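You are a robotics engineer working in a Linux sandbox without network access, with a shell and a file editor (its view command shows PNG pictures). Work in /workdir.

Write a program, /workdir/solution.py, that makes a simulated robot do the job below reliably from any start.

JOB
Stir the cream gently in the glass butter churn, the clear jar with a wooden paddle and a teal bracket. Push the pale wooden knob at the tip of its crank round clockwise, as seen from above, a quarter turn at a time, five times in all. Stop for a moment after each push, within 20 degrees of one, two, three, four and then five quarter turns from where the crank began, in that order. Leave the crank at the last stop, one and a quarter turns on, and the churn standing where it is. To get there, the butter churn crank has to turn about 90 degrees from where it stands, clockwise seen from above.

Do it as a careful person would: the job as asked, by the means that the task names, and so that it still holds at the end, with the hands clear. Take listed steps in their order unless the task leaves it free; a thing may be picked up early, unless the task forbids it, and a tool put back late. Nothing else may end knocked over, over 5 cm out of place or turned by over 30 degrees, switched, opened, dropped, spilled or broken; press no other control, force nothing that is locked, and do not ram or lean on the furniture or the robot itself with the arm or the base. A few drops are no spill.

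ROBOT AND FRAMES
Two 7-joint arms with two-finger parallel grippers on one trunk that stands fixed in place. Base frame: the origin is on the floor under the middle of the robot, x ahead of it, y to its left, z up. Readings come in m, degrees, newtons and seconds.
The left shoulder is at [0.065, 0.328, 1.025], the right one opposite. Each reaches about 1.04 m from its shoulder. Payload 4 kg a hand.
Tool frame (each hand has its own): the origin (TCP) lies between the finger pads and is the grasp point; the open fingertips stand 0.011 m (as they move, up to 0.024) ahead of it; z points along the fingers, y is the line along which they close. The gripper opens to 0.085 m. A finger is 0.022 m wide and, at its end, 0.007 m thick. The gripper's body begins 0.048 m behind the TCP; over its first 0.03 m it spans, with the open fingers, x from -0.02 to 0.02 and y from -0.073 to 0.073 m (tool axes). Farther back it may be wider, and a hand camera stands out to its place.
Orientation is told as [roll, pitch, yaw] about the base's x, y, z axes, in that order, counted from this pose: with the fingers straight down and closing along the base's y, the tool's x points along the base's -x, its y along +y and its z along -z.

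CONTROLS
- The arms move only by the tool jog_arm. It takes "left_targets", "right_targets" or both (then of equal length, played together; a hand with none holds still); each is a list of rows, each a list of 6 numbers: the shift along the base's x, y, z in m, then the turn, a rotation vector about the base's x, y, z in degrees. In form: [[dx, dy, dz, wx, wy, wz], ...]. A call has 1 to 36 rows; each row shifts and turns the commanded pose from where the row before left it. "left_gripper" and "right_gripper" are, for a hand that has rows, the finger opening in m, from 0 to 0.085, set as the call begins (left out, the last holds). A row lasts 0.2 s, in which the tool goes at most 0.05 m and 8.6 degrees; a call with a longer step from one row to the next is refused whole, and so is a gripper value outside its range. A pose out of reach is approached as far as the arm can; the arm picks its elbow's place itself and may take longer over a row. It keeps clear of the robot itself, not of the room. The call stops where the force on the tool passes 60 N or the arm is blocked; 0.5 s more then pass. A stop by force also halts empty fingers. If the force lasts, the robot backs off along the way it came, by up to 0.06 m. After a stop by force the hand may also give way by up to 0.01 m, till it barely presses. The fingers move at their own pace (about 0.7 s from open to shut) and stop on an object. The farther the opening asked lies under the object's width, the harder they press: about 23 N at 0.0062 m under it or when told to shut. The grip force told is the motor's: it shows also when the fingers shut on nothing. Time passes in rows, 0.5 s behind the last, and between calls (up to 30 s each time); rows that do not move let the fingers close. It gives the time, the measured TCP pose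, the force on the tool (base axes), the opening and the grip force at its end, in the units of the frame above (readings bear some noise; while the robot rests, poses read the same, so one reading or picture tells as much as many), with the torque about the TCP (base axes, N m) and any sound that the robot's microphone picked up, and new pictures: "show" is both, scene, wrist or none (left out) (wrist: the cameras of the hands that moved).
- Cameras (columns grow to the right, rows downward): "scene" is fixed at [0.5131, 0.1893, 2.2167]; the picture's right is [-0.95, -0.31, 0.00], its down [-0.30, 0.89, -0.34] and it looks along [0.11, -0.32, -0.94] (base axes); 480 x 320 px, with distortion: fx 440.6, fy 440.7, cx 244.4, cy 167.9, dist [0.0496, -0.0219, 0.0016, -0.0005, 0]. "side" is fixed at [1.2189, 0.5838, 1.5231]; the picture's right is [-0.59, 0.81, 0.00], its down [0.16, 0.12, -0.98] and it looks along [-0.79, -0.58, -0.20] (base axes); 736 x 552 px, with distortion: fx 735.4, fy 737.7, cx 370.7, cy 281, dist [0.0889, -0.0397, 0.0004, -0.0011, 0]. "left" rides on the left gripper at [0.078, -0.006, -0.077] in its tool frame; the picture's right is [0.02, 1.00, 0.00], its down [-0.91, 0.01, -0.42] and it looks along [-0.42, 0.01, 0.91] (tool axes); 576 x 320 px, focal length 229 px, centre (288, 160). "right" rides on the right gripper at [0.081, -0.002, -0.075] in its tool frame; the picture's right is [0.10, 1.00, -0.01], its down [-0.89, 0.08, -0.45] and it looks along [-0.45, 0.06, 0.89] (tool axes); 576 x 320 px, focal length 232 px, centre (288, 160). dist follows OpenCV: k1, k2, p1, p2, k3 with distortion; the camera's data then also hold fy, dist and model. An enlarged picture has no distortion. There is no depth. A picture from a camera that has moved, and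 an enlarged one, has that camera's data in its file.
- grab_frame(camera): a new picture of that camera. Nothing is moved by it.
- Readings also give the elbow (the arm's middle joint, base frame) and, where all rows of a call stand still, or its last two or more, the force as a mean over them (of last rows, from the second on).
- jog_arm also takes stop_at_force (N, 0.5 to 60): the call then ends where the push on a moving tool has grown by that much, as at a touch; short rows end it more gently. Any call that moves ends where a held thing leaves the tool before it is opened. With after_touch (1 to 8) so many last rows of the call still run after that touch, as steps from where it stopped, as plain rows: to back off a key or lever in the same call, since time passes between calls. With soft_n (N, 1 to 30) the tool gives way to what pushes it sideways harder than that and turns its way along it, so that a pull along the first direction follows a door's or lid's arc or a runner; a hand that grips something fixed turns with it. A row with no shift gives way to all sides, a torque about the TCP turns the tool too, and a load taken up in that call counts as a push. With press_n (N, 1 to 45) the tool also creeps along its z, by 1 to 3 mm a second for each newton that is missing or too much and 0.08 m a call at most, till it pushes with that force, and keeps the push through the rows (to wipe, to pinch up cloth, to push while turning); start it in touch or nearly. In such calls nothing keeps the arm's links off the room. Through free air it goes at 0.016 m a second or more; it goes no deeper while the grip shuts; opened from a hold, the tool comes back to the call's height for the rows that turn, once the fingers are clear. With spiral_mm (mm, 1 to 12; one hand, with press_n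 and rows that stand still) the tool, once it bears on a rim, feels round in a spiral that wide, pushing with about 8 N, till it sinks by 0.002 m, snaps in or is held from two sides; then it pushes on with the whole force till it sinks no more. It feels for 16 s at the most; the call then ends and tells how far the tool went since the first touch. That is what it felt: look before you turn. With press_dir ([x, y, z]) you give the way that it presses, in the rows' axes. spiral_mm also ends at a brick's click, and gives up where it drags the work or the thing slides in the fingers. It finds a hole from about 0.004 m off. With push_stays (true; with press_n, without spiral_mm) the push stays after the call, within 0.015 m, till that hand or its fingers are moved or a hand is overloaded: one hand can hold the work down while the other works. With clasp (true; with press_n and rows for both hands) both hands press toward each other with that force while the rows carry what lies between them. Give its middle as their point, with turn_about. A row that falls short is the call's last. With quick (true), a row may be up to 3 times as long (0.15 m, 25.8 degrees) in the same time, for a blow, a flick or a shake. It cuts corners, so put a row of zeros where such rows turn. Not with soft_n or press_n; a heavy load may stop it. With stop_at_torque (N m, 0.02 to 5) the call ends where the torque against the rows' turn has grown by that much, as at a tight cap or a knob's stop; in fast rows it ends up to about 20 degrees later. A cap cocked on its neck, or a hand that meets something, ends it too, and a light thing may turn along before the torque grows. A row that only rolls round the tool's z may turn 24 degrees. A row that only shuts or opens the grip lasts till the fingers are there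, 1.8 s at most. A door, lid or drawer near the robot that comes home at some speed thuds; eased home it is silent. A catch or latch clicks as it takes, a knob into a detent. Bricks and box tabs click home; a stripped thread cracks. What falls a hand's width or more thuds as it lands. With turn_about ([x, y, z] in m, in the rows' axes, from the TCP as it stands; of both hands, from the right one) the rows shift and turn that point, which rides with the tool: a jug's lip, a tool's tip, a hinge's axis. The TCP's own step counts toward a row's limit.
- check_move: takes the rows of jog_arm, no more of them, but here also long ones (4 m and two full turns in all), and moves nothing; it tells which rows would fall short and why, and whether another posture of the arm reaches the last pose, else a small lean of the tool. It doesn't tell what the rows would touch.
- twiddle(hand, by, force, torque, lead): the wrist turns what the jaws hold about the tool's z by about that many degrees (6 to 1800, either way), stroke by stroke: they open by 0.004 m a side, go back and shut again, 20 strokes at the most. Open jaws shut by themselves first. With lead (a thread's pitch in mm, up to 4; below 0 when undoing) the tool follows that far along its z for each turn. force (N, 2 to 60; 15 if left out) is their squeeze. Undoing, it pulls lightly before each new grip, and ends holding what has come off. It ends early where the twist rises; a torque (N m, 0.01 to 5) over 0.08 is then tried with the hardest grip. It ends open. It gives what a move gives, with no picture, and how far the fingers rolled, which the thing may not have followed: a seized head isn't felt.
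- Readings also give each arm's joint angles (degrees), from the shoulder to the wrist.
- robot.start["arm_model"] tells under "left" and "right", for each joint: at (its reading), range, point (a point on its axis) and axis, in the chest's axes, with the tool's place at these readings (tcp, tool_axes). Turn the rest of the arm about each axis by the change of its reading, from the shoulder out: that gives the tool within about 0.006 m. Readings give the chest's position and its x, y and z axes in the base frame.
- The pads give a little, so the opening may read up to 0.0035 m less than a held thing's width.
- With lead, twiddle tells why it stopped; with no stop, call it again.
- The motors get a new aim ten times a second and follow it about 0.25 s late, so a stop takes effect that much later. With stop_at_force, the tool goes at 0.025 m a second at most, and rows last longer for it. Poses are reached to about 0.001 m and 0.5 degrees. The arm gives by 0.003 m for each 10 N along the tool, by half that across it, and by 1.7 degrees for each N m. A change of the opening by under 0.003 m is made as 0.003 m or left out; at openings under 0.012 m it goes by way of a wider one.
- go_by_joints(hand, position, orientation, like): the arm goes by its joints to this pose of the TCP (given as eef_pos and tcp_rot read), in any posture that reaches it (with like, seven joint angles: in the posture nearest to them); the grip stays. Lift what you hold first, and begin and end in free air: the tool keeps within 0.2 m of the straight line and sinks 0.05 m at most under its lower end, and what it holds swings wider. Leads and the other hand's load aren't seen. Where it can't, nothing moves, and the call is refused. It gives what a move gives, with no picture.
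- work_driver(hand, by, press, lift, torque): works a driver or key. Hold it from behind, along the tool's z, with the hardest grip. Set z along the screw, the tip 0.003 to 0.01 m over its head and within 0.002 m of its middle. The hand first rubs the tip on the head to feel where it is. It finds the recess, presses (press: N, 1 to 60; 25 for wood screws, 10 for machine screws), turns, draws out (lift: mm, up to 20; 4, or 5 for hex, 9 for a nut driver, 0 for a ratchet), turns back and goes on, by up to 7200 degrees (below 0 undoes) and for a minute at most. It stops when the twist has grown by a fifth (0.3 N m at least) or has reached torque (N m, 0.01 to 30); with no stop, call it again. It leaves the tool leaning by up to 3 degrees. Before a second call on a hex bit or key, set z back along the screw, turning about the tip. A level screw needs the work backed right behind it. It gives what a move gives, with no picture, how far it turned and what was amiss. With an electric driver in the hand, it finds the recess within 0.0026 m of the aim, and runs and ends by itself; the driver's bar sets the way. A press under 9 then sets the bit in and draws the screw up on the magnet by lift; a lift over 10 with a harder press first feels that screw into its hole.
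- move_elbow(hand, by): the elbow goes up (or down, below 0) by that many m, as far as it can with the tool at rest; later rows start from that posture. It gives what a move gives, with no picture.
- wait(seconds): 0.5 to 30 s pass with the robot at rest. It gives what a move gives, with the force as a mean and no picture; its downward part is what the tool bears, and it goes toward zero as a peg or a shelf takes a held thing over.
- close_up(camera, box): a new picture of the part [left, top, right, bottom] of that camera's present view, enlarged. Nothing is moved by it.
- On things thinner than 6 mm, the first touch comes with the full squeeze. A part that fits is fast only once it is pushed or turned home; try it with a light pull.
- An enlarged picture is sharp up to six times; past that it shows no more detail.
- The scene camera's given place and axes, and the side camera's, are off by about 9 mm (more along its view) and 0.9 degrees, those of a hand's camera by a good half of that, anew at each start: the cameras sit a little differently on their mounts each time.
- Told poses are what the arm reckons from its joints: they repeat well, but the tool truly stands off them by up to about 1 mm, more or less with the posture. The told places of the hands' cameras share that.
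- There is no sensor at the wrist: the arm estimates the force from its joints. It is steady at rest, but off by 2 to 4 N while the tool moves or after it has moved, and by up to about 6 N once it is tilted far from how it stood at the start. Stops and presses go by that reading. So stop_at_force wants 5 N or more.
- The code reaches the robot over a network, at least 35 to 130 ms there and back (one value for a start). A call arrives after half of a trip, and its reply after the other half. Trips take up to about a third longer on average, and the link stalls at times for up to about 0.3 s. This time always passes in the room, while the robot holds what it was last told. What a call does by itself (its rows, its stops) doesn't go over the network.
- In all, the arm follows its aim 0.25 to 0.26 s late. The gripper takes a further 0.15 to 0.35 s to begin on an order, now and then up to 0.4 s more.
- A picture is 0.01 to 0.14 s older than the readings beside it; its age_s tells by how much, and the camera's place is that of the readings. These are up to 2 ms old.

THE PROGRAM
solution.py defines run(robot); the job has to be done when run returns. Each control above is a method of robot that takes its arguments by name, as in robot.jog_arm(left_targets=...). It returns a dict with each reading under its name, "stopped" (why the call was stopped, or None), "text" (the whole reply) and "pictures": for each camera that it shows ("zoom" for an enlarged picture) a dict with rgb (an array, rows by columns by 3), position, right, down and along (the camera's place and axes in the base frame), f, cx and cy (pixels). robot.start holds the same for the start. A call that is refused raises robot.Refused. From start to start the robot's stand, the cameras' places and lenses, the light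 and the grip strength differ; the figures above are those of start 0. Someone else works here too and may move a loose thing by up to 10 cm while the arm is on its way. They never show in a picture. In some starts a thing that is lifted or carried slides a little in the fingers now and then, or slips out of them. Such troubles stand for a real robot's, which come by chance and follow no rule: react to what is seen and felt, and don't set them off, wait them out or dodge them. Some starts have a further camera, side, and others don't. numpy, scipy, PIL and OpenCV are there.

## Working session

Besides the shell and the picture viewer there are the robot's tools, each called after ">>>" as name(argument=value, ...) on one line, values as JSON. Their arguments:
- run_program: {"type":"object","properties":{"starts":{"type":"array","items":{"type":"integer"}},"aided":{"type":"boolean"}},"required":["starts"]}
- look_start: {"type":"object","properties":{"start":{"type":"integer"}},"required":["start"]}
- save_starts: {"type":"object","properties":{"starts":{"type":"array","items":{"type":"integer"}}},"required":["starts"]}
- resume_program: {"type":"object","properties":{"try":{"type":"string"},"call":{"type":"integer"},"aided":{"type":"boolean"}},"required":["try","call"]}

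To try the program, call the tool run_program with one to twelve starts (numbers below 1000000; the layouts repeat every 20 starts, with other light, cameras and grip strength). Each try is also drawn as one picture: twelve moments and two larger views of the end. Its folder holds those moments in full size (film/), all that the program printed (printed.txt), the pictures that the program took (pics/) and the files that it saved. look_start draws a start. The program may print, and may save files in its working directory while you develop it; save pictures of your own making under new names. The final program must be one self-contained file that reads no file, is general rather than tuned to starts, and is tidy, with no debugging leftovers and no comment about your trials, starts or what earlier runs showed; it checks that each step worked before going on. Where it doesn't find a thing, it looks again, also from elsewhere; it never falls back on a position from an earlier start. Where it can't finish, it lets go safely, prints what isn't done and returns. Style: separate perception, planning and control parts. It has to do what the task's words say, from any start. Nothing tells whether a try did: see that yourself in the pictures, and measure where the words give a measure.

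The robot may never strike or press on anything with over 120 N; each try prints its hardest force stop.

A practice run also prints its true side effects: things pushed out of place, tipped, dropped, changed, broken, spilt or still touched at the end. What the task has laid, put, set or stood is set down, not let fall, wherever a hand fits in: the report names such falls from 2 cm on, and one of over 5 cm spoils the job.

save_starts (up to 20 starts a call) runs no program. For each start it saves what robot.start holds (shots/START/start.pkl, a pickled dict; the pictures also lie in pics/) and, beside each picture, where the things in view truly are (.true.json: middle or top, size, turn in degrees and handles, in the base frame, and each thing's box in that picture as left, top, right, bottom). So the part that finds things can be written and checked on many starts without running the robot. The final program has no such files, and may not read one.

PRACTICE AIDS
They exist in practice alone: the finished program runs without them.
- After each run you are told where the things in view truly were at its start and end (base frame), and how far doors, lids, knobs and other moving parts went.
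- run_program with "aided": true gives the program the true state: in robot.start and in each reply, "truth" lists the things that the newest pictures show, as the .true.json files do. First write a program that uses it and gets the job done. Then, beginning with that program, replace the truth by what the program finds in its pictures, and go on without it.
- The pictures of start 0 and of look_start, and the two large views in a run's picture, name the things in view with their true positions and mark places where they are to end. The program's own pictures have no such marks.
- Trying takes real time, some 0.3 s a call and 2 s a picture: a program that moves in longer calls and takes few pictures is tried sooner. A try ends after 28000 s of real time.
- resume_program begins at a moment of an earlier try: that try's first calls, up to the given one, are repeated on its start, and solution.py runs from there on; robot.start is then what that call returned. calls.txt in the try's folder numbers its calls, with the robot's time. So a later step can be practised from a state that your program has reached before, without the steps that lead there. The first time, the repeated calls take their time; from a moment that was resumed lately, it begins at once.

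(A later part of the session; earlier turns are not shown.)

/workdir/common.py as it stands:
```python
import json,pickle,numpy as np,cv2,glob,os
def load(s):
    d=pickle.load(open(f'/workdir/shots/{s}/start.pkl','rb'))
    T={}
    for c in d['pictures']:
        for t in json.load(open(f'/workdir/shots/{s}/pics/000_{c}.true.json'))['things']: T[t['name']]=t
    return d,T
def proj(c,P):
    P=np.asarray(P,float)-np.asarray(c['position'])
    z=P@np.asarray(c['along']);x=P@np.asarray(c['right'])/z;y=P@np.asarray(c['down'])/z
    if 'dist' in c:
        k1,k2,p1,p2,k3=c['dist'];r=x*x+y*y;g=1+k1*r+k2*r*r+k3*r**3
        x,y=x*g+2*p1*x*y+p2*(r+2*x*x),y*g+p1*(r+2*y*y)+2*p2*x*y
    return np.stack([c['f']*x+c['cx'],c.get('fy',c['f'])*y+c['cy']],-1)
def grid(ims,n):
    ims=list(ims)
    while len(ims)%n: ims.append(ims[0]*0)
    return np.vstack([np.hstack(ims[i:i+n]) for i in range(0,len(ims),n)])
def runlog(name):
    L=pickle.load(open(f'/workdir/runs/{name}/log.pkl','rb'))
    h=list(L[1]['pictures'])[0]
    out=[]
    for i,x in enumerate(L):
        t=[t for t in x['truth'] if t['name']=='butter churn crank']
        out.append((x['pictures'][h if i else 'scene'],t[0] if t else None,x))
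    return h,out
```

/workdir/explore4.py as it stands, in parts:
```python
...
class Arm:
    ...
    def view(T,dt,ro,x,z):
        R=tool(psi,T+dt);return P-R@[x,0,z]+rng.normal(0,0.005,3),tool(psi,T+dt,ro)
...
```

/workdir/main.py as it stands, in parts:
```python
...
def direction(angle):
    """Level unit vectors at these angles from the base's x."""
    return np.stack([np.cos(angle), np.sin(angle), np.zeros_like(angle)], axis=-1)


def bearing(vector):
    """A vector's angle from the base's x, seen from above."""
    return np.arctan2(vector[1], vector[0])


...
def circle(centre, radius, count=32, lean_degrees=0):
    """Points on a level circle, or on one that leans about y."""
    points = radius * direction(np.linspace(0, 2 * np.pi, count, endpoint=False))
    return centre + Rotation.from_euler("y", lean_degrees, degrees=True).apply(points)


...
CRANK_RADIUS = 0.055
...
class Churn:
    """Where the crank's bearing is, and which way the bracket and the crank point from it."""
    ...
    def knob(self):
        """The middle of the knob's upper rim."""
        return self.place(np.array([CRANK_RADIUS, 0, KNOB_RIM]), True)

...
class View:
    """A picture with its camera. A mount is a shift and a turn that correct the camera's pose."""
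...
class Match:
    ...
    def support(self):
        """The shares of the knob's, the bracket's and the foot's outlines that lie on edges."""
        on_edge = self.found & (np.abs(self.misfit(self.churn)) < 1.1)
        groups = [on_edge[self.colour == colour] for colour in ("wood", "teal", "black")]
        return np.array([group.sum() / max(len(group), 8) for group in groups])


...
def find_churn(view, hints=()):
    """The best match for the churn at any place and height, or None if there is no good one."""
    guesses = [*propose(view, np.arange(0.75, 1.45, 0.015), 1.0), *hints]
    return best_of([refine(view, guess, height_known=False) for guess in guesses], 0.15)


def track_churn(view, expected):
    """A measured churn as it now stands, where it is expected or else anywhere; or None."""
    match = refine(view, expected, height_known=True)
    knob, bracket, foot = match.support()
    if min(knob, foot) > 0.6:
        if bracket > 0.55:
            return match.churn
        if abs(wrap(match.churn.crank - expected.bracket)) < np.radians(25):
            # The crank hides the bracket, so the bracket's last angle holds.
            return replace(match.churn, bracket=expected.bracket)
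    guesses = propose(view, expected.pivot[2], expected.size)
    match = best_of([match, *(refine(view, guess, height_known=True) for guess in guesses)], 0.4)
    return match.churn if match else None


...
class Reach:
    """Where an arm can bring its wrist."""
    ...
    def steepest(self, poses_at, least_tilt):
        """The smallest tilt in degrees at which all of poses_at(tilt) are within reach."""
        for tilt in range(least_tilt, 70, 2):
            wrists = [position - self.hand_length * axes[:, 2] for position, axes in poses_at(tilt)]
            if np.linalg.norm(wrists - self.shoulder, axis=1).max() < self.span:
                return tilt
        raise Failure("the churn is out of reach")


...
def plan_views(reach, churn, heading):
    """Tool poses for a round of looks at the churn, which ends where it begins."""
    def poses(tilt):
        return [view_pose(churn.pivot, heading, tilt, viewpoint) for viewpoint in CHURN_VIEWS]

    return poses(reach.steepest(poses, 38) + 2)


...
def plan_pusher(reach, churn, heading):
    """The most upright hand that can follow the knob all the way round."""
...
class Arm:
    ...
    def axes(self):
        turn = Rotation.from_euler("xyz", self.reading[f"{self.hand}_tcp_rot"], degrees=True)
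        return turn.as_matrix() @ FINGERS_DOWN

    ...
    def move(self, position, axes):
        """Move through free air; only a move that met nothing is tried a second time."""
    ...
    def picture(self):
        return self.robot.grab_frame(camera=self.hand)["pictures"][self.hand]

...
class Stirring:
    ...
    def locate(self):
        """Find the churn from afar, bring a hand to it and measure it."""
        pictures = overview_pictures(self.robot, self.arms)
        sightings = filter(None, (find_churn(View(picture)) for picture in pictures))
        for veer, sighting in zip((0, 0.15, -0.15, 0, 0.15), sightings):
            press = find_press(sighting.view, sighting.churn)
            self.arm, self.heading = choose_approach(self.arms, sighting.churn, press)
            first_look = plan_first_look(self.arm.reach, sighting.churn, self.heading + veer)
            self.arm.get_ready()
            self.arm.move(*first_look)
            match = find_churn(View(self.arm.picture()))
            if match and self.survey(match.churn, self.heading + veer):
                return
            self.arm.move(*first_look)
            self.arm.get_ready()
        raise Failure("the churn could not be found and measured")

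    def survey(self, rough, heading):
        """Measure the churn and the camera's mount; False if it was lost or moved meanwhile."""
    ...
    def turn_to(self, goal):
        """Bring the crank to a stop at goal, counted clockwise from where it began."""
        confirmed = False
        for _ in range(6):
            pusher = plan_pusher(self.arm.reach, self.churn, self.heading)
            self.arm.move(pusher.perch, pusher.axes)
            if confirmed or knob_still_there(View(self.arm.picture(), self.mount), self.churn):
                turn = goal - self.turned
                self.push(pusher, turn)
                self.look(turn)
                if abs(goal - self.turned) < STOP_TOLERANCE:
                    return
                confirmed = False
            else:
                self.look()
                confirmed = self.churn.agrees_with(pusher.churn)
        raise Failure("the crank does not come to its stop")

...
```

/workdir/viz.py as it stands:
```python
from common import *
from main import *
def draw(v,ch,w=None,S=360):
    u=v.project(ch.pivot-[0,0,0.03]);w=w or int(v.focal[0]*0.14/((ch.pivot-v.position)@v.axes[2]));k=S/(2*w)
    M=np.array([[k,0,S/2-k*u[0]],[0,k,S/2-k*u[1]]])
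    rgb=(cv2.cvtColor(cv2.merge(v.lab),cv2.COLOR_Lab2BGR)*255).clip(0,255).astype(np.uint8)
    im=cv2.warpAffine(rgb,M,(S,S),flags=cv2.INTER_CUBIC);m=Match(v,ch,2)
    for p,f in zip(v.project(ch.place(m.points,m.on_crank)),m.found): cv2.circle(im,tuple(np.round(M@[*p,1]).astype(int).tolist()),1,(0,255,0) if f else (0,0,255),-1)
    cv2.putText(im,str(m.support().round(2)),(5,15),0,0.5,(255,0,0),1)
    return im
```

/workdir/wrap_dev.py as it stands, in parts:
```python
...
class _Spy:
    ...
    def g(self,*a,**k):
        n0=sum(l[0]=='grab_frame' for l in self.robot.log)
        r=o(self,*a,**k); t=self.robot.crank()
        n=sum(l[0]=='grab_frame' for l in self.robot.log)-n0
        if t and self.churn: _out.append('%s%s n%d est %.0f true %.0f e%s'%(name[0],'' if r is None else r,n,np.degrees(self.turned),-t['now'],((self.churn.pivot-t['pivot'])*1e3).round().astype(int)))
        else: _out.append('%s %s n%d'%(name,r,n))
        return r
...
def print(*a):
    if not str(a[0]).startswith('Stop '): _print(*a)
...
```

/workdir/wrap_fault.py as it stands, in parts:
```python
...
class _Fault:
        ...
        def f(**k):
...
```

>>> run_program(starts=[121,122,128,129,138], aided=true)

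```text
start 121: the program ran to its end; ended at 134 s after 88 calls; force stops 0; side effects: none; picture: runs/010_start121/film.png
truly, at the start (base frame, m): butter churn crank middle [0.598, -0.035, 0.99], turned to 0.0 degrees (shut 0.0, open 360.0); citrus press lever middle [0.619, 0.215, 1.231], turned to -70.0 degrees (shut -70.0, open 8.0); spice mill crank middle [0.622, -0.194, 1.031], turned to 0.0 degrees (shut 0.0, open 360.0); salad spinner crank middle [0.656, 0.425, 1.017], turned to -0.0 degrees (shut 0.0, open 360.0); spice mill middle [0.624, -0.241, 0.935], turned 93.0 degrees; citrus press middle [0.635, 0.211, 0.974], turned 76.0 degrees; spice mill drawer middle [0.643, -0.24, 0.889], slid to 0.0 (shut 0.0, open 0.066); salad spinner middle [0.658, 0.503, 0.928], turned 88.0 degrees; salad spinner basket middle [0.658, 0.526, 0.913], turned to -0.0 degrees (shut 0.0, open 360.0); butter churn middle [0.607, -0.053, 0.95], turned 124.0 degrees; lid middle [0.765, -0.296, 0.926], turned 80.0 degrees; nutcracker middle [0.687, -0.534, 0.892], turned 88.0 degrees
truly, at the end (base frame, m): butter churn crank middle [0.625, -0.041, 0.99], turned to -450.2 degrees (shut 0.0, open 360.0); spice mill crank middle [0.622, -0.194, 1.031], turned to 0.0 degrees (shut 0.0, open 360.0); citrus press lever middle [0.619, 0.215, 1.231], turned to -70.0 degrees (shut -70.0, open 8.0); salad spinner crank middle [0.656, 0.425, 1.017], turned to -0.0 degrees (shut 0.0, open 360.0); citrus press middle [0.635, 0.211, 0.974], turned 76.0 degrees; butter churn middle [0.607, -0.053, 0.95], turned 124.0 degrees; salad spinner middle [0.658, 0.503, 0.928], turned 88.0 degrees; spice mill middle [0.624, -0.241, 0.935], turned 93.0 degrees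; salad spinner basket middle [0.658, 0.526, 0.913], turned to -0.0 degrees (shut 0.0, open 360.0); spice mill drawer middle [0.643, -0.24, 0.889], slid to 0.0 (shut 0.0, open 0.066); bottle of ginger ale middle [0.774, -0.211, 0.974], turned -164.0 degrees; bottle of hot sauce middle [0.787, -0.097, 0.933], turned -26.0 degrees; nutcracker lever middle [0.556, -0.53, 1.08], turned to -95.0 degrees (shut -95.0, open 8.0)
truly, parts that move: butter churn crank turns from 0 (shut) to 360 (open) degrees: 0 at the start, -450.2 to 0 on the way, -450.2 at the end; citrus press lever turns from -70 (shut) to 8 (open) degrees: -70 at the start, -70 to -70 on the way, -70 at the end; spice mill crank turns from 0 (shut) to 360 (open) degrees: 0 at the start, 0 to 0 on the way, 0 at the end; salad spinner crank turns from 0 (shut) to 360 (open) degrees: -0 at the start, -0 to -0 on the way, -0 at the end; spice mill drawer slides from 0 (shut) to 66 (open) mm: 0 at the start, 0 to 0 on the way, 0 at the end; salad spinner basket turns from 0 (shut) to 360 (open) degrees: -0 at the start, -0 to -0 on the way, -0 at the end; nutcracker lever turns from -95 (shut) to 8 (open) degrees: -95 at the start, -95 to -95 on the way, -95 at the end
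{'blank': 1, 'refuse': 1, 'shift': {}}
REFUSED go_by_joints test
sTrue n7 est 0 true -0 e[ 2 -1  0] | l n1 est 90 true 90 e[ 2 -1  0] | l n1 est 179 true 178 e[ 2 -1  0] | l n1 est 269 true 269 e[ 1 -2  0] | l n1 est 360 true 360 e[ 2 -1  0] | l n1 est 450 true 450 e[ 2 -1  0] t 133.8

start 122: the program ran to its end; ended at 172 s after 105 calls; force stops 0; side effects: none; picture: runs/010_start122/film.png
truly, at the start (base frame, m): butter churn crank middle [0.702, 0.008, 1.096], turned to -0.0 degrees (shut 0.0, open 360.0); citrus press middle [0.677, 0.321, 1.077], turned 107.0 degrees; salad spinner crank middle [0.693, 0.512, 1.125], turned to 0.0 degrees (shut 0.0, open 360.0); citrus press lever middle [0.66, 0.316, 1.359], turned to -70.0 degrees (shut -70.0, open 8.0); spice mill middle [0.734, -0.295, 1.035], turned 48.0 degrees; nutcracker lever middle [0.692, -0.541, 1.194], turned to -95.0 degrees (shut -95.0, open 8.0); salad spinner middle [0.686, 0.597, 1.027], turned 94.0 degrees; spice mill crank middle [0.768, -0.257, 1.14], turned to 0.0 degrees (shut 0.0, open 360.0); spice mill drawer middle [0.75, -0.31, 0.984], slid to 0.0 (shut 0.0, open 0.073); salad spinner basket middle [0.684, 0.623, 1.011], turned to 0.0 degrees (shut 0.0, open 360.0)
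truly, at the end (base frame, m): butter churn crank middle [0.715, -0.019, 1.096], turned to -449.3 degrees (shut 0.0, open 360.0); citrus press middle [0.677, 0.321, 1.077], turned 107.0 degrees; spice mill crank middle [0.768, -0.257, 1.14], turned to 0.0 degrees (shut 0.0, open 360.0); salad spinner crank middle [0.693, 0.512, 1.125], turned to 0.0 degrees (shut 0.0, open 360.0); citrus press lever middle [0.66, 0.316, 1.359], turned to -70.0 degrees (shut -70.0, open 8.0); butter churn middle [0.693, -0.011, 1.052], turned 70.0 degrees; salad spinner middle [0.686, 0.597, 1.027], turned 94.0 degrees; spice mill middle [0.734, -0.295, 1.035], turned 48.0 degrees; salad spinner basket middle [0.684, 0.623, 1.011], turned to 0.0 degrees (shut 0.0, open 360.0)
truly, parts that move: butter churn crank turns from 0 (shut) to 360 (open) degrees: -0 at the start, -449.3 to -0 on the way, -449.3 at the end; salad spinner crank turns from 0 (shut) to 360 (open) degrees: 0 at the start, 0 to 0 on the way, 0 at the end; citrus press lever turns from -70 (shut) to 8 (open) degrees: -70 at the start, -70 to -70 on the way, -70 at the end; nutcracker lever turns from -95 (shut) to 8 (open) degrees: -95 at the start, -95 to -95 on the way, -95 at the end; spice mill crank turns from 0 (shut) to 360 (open) degrees: 0 at the start, 0 to 0 on the way, 0 at the end; spice mill drawer slides from 0 (shut) to 73 (open) mm: 0 at the start, 0 to 0 on the way, 0 at the end; salad spinner basket turns from 0 (shut) to 360 (open) degrees: 0 at the start, 0 to 0 on the way, 0 at the end; kitchen scale tare button slides from 0 (shut) to 2 (open) mm: -0 at the start, -0 to -0 on the way, -0 at the end
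{'shift': {3: [0.02, -0.09, 0], 16: [-0.04, 0.03, 0]}, 'refuse': 1}
REFUSED go_by_joints test
SHIFT | survey False n7 | SHIFT | sTrue n7 est 0 true 0 e[-20  89   3] | l n1 est -0 true 0 e[19 59  3] | l n1 est 90 true 89 e[20 59  3] | l n1 est 179 true 180 e[20 58  3] | l n1 est 268 true 271 e[20 59  3] | l n1 est 361 true 360 e[20 59  3] | l n1 est 450 true 449 e[20 59  3] t 171.7

start 128: the program ran to its end; ended at 139 s after 83 calls; force stops 0; side effects: none; picture: runs/010_start128/film.png
truly, at the start (base frame, m): butter churn crank middle [0.704, -0.02, 1.082], turned to 0.0 degrees (shut 0.0, open 360.0); bottle of soy sauce middle [0.606, -0.242, 1.04], turned 27.0 degrees; citrus press middle [0.672, 0.219, 1.063], turned 82.0 degrees; spice mill crank middle [0.725, -0.272, 1.126], turned to 0.0 degrees (shut 0.0, open 360.0); salad spinner crank middle [0.702, 0.481, 1.111], turned to 0.0 degrees (shut 0.0, open 360.0); citrus press lever middle [0.654, 0.222, 1.346], turned to -70.0 degrees (shut -70.0, open 8.0); nutcracker lever middle [0.66, -0.573, 1.18], turned to -95.0 degrees (shut -95.0, open 8.0); salad spinner middle [0.699, 0.566, 1.013], turned 92.0 degrees; spice mill middle [0.751, -0.317, 1.021], turned 120.0 degrees; spice mill drawer middle [0.77, -0.306, 0.97], slid to 0.0 (shut 0.0, open 0.073); salad spinner basket middle [0.698, 0.592, 0.997], turned to 0.0 degrees (shut 0.0, open 360.0)
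truly, at the end (base frame, m): butter churn crank middle [0.709, -0.05, 1.082], turned to -449.9 degrees (shut 0.0, open 360.0); spice mill crank middle [0.725, -0.272, 1.126], turned to 0.0 degrees (shut 0.0, open 360.0); citrus press middle [0.672, 0.219, 1.063], turned 82.0 degrees; bottle of soy sauce middle [0.606, -0.242, 1.04], turned 27.0 degrees; citrus press lever middle [0.654, 0.222, 1.346], turned to -70.0 degrees (shut -70.0, open 8.0); salad spinner crank middle [0.702, 0.481, 1.111], turned to 0.0 degrees (shut 0.0, open 360.0); butter churn middle [0.69, -0.036, 1.038], turned 53.0 degrees; salad spinner middle [0.699, 0.566, 1.013], turned 92.0 degrees; salad spinner basket middle [0.698, 0.592, 0.997], turned to 0.0 degrees (shut 0.0, open 360.0); spice mill middle [0.751, -0.317, 1.021], turned 120.0 degrees
truly, parts that move: butter churn crank turns from 0 (shut) to 360 (open) degrees: 0 at the start, -449.9 to 0 on the way, -449.9 at the end; spice mill crank turns from 0 (shut) to 360 (open) degrees: 0 at the start, 0 to 0 on the way, 0 at the end; salad spinner crank turns from 0 (shut) to 360 (open) degrees: 0 at the start, 0 to 0 on the way, 0 at the end; citrus press lever turns from -70 (shut) to 8 (open) degrees: -70 at the start, -70 to -70 on the way, -70 at the end; nutcracker lever turns from -95 (shut) to 8 (open) degrees: -95 at the start, -95 to -95 on the way, -95 at the end; spice mill drawer slides from 0 (shut) to 73 (open) mm: 0 at the start, 0 to 0 on the way, 0 at the end; salad spinner basket turns from 0 (shut) to 360 (open) degrees: 0 at the start, 0 to 0 on the way, 0 at the end; kitchen scale tare button slides from 0 (shut) to 2 (open) mm: -0 at the start, -0 to -0 on the way, -0 at the end
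{'shift': {8: [-0.03, -0.09, 0], 13: [-0.02, 0.0, 0]}}
SHIFT | sTrue n7 est 0 true -0 e[-2 -1  0] | l n1 est -0 true -0 e[28 89  0] | l n1 est 91 true 90 e[29 89  0] | SHIFT | l n1 est 190 true 190 e[48 89  0] | l n1 est 269 true 270 e[48 90  0] | l n1 est 359 true 359 e[49 90  0] | l n1 est 450 true 450 e[49 89  0] t 139.4

start 129: the program ran to its end; ended at 146 s after 97 calls; force stops 0; side effects: none; picture: runs/010_start129/film.png
truly, at the start (base frame, m): butter churn crank middle [0.597, 0.358, 1.128], turned to 0.0 degrees (shut 0.0, open 360.0); butter churn middle [0.602, 0.336, 1.083], turned 110.0 degrees; citrus press middle [0.436, 0.587, 1.109], turned 120.0 degrees; spice mill crank middle [0.671, 0.177, 1.173], turned to 0.0 degrees (shut 0.0, open 360.0); cream jug middle [0.662, 0.556, 1.035], turned -151.0 degrees; citrus press lever middle [0.42, 0.578, 1.4], turned to -70.0 degrees (shut -70.0, open 8.0); spice mill middle [0.72, 0.155, 1.066], turned 155.0 degrees; spice mill drawer middle [0.729, 0.175, 1.013], slid to 0.0 (shut 0.0, open 0.075); vinegar bottle middle [0.785, 0.388, 1.096], turned 172.0 degrees
truly, at the end (base frame, m): butter churn crank middle [0.625, 0.344, 1.128], turned to -449.8 degrees (shut 0.0, open 360.0); citrus press lever middle [0.42, 0.578, 1.4], turned to -70.0 degrees (shut -70.0, open 8.0); spice mill crank middle [0.671, 0.177, 1.173], turned to 0.0 degrees (shut 0.0, open 360.0); butter churn middle [0.602, 0.336, 1.083], turned 110.0 degrees; spice mill middle [0.72, 0.155, 1.066], turned 155.0 degrees
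truly, parts that move: butter churn crank turns from 0 (shut) to 360 (open) degrees: 0 at the start, -449.8 to 0 on the way, -449.8 at the end; spice mill crank turns from 0 (shut) to 360 (open) degrees: 0 at the start, 0 to 0 on the way, 0 at the end; citrus press lever turns from -70 (shut) to 8 (open) degrees: -70 at the start, -70 to -70 on the way, -70 at the end; spice mill drawer slides from 0 (shut) to 75 (open) mm: 0 at the start, 0 to 0 on the way, 0 at the end; kitchen scale tare button slides from 0 (shut) to 2 (open) mm: -0 at the start, -0 to -0 on the way, -0 at the end
{'blank': 1, 'shift': {}}
sTrue n7 est 0 true -0 e[0 0 1] | l n1 est 89 true 89 e[0 0 1] | l n1 est 180 true 180 e[0 0 1] | l n1 est 271 true 271 e[0 0 1] | l n1 est 360 true 360 e[0 0 1] | l n1 est 450 true 450 e[0 0 1] t 145.4

start 138: the program ran to its end; ended at 142 s after 78 calls; force stops 0; side effects: none; picture: runs/010_start138/film.png
truly, at the start (base frame, m): butter churn crank middle [0.591, -0.03, 1.014], turned to 0.0 degrees (shut 0.0, open 360.0); spice mill crank middle [0.636, -0.294, 1.056], turned to 0.0 degrees (shut 0.0, open 360.0); spice mill middle [0.599, -0.325, 0.958], turned 40.0 degrees; nutcracker lever middle [0.546, -0.555, 1.106], turned to -95.0 degrees (shut -95.0, open 8.0); spice mill drawer middle [0.612, -0.341, 0.91], slid to 0.0 (shut 0.0, open 0.068); lid middle [0.686, -0.205, 1.01], turned -85.0 degrees; salad spinner crank middle [0.629, 0.43, 1.042], turned to -0.0 degrees (shut 0.0, open 360.0); citrus press lever middle [0.579, 0.176, 1.262], turned to -70.0 degrees (shut -70.0, open 8.0); custard carton middle [0.686, -0.205, 0.947], turned -85.0 degrees; lid middle [0.756, -0.28, 0.948], turned 108.0 degrees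; citrus press middle [0.597, 0.176, 0.997], turned 90.0 degrees; jar of peppercorns middle [0.756, -0.28, 0.917], turned 108.0 degrees; salad spinner middle [0.63, 0.51, 0.95], turned 90.0 degrees; butter churn middle [0.604, -0.045, 0.973], turned 137.0 degrees; nutcracker middle [0.681, -0.556, 0.913], turned 90.0 degrees; salad spinner basket middle [0.63, 0.534, 0.935], turned to -0.0 degrees (shut 0.0, open 360.0)
truly, at the end (base frame, m): butter churn crank middle [0.619, -0.029, 1.014], turned to -450.0 degrees (shut 0.0, open 360.0); salad spinner crank middle [0.629, 0.43, 1.042], turned to -0.0 degrees (shut 0.0, open 360.0); citrus press lever middle [0.579, 0.176, 1.262], turned to -70.0 degrees (shut -70.0, open 8.0); spice mill crank middle [0.636, -0.294, 1.056], turned to 0.0 degrees (shut 0.0, open 360.0); citrus press middle [0.597, 0.176, 0.997], turned 90.0 degrees; lid middle [0.686, -0.205, 1.01], turned -85.0 degrees; salad spinner middle [0.63, 0.51, 0.95], turned 90.0 degrees; butter churn middle [0.604, -0.045, 0.973], turned 137.0 degrees; salad spinner basket middle [0.63, 0.534, 0.935], turned to -0.0 degrees (shut 0.0, open 360.0); custard carton middle [0.686, -0.205, 0.947], turned -85.0 degrees; spice mill middle [0.599, -0.325, 0.958], turned 40.0 degrees; spice mill drawer middle [0.612, -0.341, 0.91], slid to 0.0 (shut 0.0, open 0.068)
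truly, parts that move: butter churn crank turns from 0 (shut) to 360 (open) degrees: 0 at the start, -450 to 0 on the way, -450 at the end; spice mill crank turns from 0 (shut) to 360 (open) degrees: 0 at the start, 0 to 0 on the way, 0 at the end; nutcracker lever turns from -95 (shut) to 8 (open) degrees: -95 at the start, -95 to -95 on the way, -95 at the end; spice mill drawer slides from 0 (shut) to 68 (open) mm: 0 at the start, 0 to 0 on the way, 0 at the end; salad spinner crank turns from 0 (shut) to 360 (open) degrees: -0 at the start, -0 to -0 on the way, -0 at the end; citrus press lever turns from -70 (shut) to 8 (open) degrees: -70 at the start, -70 to -70 on the way, -70 at the end; salad spinner basket turns from 0 (shut) to 360 (open) degrees: -0 at the start, -0 to -0 on the way, -0 at the end; kitchen scale tare button slides from 0 (shut) to 2 (open) mm: -0 at the start, -0 to -0 on the way, -0 at the end
{'shift': {1: [-0.09, -0.03, 0]}}
SHIFT | sTrue n7 est 0 true -0 e[90 31 -1] | l n1 est 89 true 91 e[90 31 -1] | l n1 est 178 true 180 e[90 30 -1] | l n1 est 271 true 272 e[90 30 -1] | l n1 est 360 true 362 e[90 31 -1] | l n1 est 449 true 450 e[91 31 -1] t 141.9
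```

```bash
cd /workdir && cat > e7.py <<'EOF'
from viz import *
from collections import Counter
from multiprocessing import Pool
def one(s):
    d,T=load(s);p=np.array(T['butter churn crank']['pivot']);out=[]
    for c,pic in d['pictures'].items():
        v=View(pic);m=find_churn(v)
        out.append((c,'none' if not m else 'ok' if np.linalg.norm((m.churn.pivot-p)[:2])<0.08 else 'FALSE %d %s %s'%(s,m.support().round(2),(m.churn.pivot-p).round(2))))
    # churn painted out of the scene picture
    pic=dict(d['pictures']['scene']);rgb=pic['rgb'].copy();u=proj(pic,p-[0,0,0.08]).astype(int)
    cv2.circle(rgb,tuple(u.tolist()),48,(170,170,170),-1);pic['rgb']=rgb;m=find_churn(View(pic))
    out.append(('painted','none' if not m else 'FALSE %d %s %s'%(s,m.support().round(2),(m.churn.pivot-p).round(2))))
    if s<20:
        R=Reach(d,'left' if p[1]>0.15 else 'right');hd=bearing(p-R.shoulder);worst=0
        for a in np.arange(0,6.28,0.785):
            ch=Churn(p+0.1*direction(hd+a),0,1,1.05)
            try: plan_views(R,ch,hd);pu=plan_pusher(R,ch,hd);worst=max(worst,np.degrees(np.arccos(-pu.axes[2,2])))
            except Failure: worst=99
        out.append(('tilt',round(worst)))
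    return out
if __name__=='__main__':
    with Pool(4) as P: r=P.map(one,range(40))
    for k,n in sorted(Counter(x for o in r for x in o).items(),key=str): print(k,n)
    for n,k,x,t in pickle.load(open('runs/010_start129/log.pkl','rb'))[:30]:
        if k.get('camera') in('left','right'):
            m=find_churn(View(list(x['pictures'].values())[0]));print(n,k,m and (m.support().round(1),(m.churn.pivot-t['pivot']).round(3)))
EOF
python e7.py; awk 'length>100{print FILENAME": "FNR": "length}' main.py; python -m pyflakes main.py 2>&1 | head
```

```text
('left', 'none') 40
('painted', 'none') 40
('right', 'FALSE 18 [0.81 0.54 0.43] [ 0.13  0.23 -0.28]') 1
('right', 'none') 38
('right', 'ok') 1
('scene', 'ok') 40
('side', 'none') 36
('side', 'ok') 4
('tilt', 34) 3
('tilt', 36) 2
('tilt', 38) 1
('tilt', 40) 1
('tilt', 52) 1
('tilt', 54) 1
('tilt', 56) 3
('tilt', 58) 1
('tilt', 60) 2
('tilt', 62) 1
('tilt', 64) 2
('tilt', 66) 1
('tilt', 99) 1
grab_frame {'camera': 'right'} None
close_up {'camera': 'right', 'box': [0, 0, 368, 204]} None
close_up {'camera': 'right', 'box': [207, 0, 576, 204]} None
close_up {'camera': 'right', 'box': [0, 115, 368, 320]} None
close_up {'camera': 'right', 'box': [207, 115, 576, 320]} None
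grab_frame {'camera': 'left'} (array([1. , 0.8, 1. ]), array([-0.002, -0.008,  0.024]))
grab_frame {'camera': 'left'} (array([1., 1., 1.]), array([-0.004, -0.004,  0.027]))
grab_frame {'camera': 'left'} (array([1. , 0.8, 1. ]), array([ 0.004, -0.   ,  0.026]))
main.py: 243: 101
main.py: 266: 101
main.py: 382: 105
main.py: 442: 102
main.py: 506: 101
python3.13: No module named pyflakes
```

```bash
cd /workdir && cat > e8.py <<'EOF'
from viz import *
from multiprocessing import Pool
def one(f):
    L=pickle.load(open(f,'rb'));G=[(list(x['pictures'].values())[0],t) for n,k,x,t in L if n=='grab_frame']
    a=find_churn(View(G[0][0]));b=find_churn(View(G[1][0]));p=G[0][1]['pivot']
    S=np.array([m.support() for m in (find_churn(View(g[0]),[b.churn]) for g in G[2:9]) if m])
    return '%s scene dz %d | first %s %s | survey %d min %s'%(f[14:-8],(a.churn.pivot-p)[2]*1e3,b.support().round(2),((b.churn.pivot-p)*1e3).round(),len(S),S.min(0).round(2))
if __name__=='__main__':
    with Pool(4) as P: print('\n'.join(P.map(one,sorted(glob.glob('runs/00[89]_*/log.pkl')))))
EOF
python e8.py; for n in 243 266 382 442 506; do sed -n ${n}p main.py; done
```

```text
1 scene dz -72 | first [1.   0.84 1.  ] [  9.   5. -30.] | survey 7 min [0.95 0.62 1.  ]
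26 scene dz 37 | first [0.97 0.86 1.  ] [-4. -8. 25.] | survey 7 min [0.97 0.61 0.88]
3 scene dz 59 | first [0.95 0.92 1.  ] [-15. -10.  12.] | survey 7 min [0.91 0.68 1.  ]
9 scene dz 61 | first [0.98 0.86 1.  ] [-16. -11.  15.] | survey 7 min [0.98 0.59 1.  ]
100 scene dz 67 | first [0.96 0.74 1.  ] [-11.  -8.  25.] | survey 7 min [0.92 0.51 1.  ]
102 scene dz 49 | first [1.   0.92 1.  ] [-15.  -5.  10.] | survey 7 min [0.88 0.67 1.  ]
104 scene dz -68 | first [1.   0.74 1.  ] [  5.   5. -30.] | survey 7 min [0.88 0.56 0.97]
105 scene dz -26 | first [0.97 0.63 1.  ] [ 10.   3. -21.] | survey 7 min [0.93 0.59 1.  ]
107 scene dz 83 | first [1.   0.89 1.  ] [-19.  -4.  24.] | survey 7 min [0.68 0.64 1.  ]
110 scene dz 83 | first [1.   0.69 1.  ] [-12.  -3.  25.] | survey 7 min [0.79 0.54 1.  ]
111 scene dz -22 | first [1.   0.85 1.  ] [  7.  -0. -15.] | survey 7 min [0.92 0.49 1.  ]
113 scene dz 74 | first [1.  0.9 1. ] [-17. -15.  27.] | survey 7 min [0.87 0.47 1.  ]
114 scene dz 26 | first [0.94 0.88 1.  ] [-13.  -3.  18.] | survey 7 min [0.92 0.69 1.  ]
116 scene dz -28 | first [0.97 0.83 1.  ] [ 16.   1. -28.] | survey 7 min [0.98 0.54 1.  ]
117 scene dz 88 | first [1.   0.89 1.  ] [-13.  -1.  17.] | survey 7 min [0.94 0.61 1.  ]
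119 scene dz -37 | first [1.   0.73 1.  ] [  7.   5. -18.] | survey 7 min [0.91 0.51 1.  ]
        guesses.append(Churn(pivots[i], angles[bracket[i].argmax()], angles[knob[i].argmax()], size))
                seen &= (pixels @ other.equations[:, :2].T + other.equations[:, 2]).max(axis=1) > 1.5
    _, _, stats, centres = cv2.connectedComponentsWithStats((view.maps["orange"] > 0.5).astype(np.uint8))
    """The arm and its heading: the first arm unless another is clearly nearer, not past the press."""
        return centre + (self.churn.size * CRANK_RADIUS - middle) * outward - (touch + gap) * forward
```

```bash
cd /workdir && python - <<'EOF'
s=open('main.py').read()
def rep(a,b):
    global s
    assert s.count(a)==1,(s.count(a),a)
    s=s.replace(a,b)
rep('''        guesses.append(Churn(pivots[i], angles[bracket[i].argmax()], angles[knob[i].argmax()], size))
''','''        guesses.append(Churn(pivots[i], *angles[[bracket[i].argmax(), knob[i].argmax()]], size))
''')
rep('''                seen &= (pixels @ other.equations[:, :2].T + other.equations[:, 2]).max(axis=1) > 1.5
''','''                outside = pixels @ other.equations[:, :2].T + other.equations[:, 2]
                seen &= outside.max(axis=1) > 1.5
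''')
rep('''    _, _, stats, centres = cv2.connectedComponentsWithStats((view.maps["orange"] > 0.5).astype(np.uint8))
''','''    orange = (view.maps["orange"] > 0.5).astype(np.uint8)
    _, _, stats, centres = cv2.connectedComponentsWithStats(orange)
''')
rep('''    """The arm and its heading: the first arm unless another is clearly nearer, not past the press."""''',
    '''    """The first arm, unless another is clearly nearer, and a heading that avoids the press."""''')
rep('''        return centre + (self.churn.size * CRANK_RADIUS - middle) * outward - (touch + gap) * forward
''','''        radius = self.churn.size * CRANK_RADIUS - middle
        return centre + radius * outward - (touch + gap) * forward
''')
rep('range(least_tilt, 70, 2)','range(least_tilt, 74, 2)')
rep('''def track_churn(view, expected):''','''def confirm_churn(view, sighted):
    """The churn in a nearer view, if it is plain to see and about as high as sighted; or None."""
    match = find_churn(view)
    if match and match.support().min() > 0.4 and abs(match.churn.pivot - sighted.pivot)[2] < 0.16:
        return match.churn
    return None


def track_churn(view, expected):''')
rep('''            match = find_churn(View(self.arm.picture()))
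            if match and self.survey(match.churn, self.heading + veer):
''','''            rough = confirm_churn(View(self.arm.picture()), sighting.churn)
            if rough and self.survey(rough, self.heading + veer):
''')
rep('''        confirmed = False
        for _ in range(6):
            pusher = plan_pusher(self.arm.reach, self.churn, self.heading)
            self.arm.move(pusher.perch, pusher.axes)
''','''        confirmed = False
        for _ in range(6):
            pusher = plan_pusher(self.arm.reach, self.churn, self.heading)
            self.arm.move(pusher.perch, pusher.axes)
            # The churn may have been moved meanwhile: in doubt, step back and look at all of it.
''')
open('main.py','w').write(s)
EOF
awk 'length>100{print FILENAME": "FNR": "length}' main.py; cp main.py solution.py; python -c "import solution"; grep -n "truth\|open(\|pickle\|print(" solution.py; python e7.py 2>&1 | grep "tilt" | tail -3
```

```text
747:            print(f"Stop {stop} of {PUSHES}: {np.degrees(self.turned):.0f} degrees clockwise.")
763:        print(f"Not done: only {job.stops} of {PUSHES} quarter turns were made, as {reason}.")
767:        print(f"The hand could not be withdrawn: {reason}")
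('tilt', 64) 2
('tilt', 66) 1
('tilt', 72) 1
```

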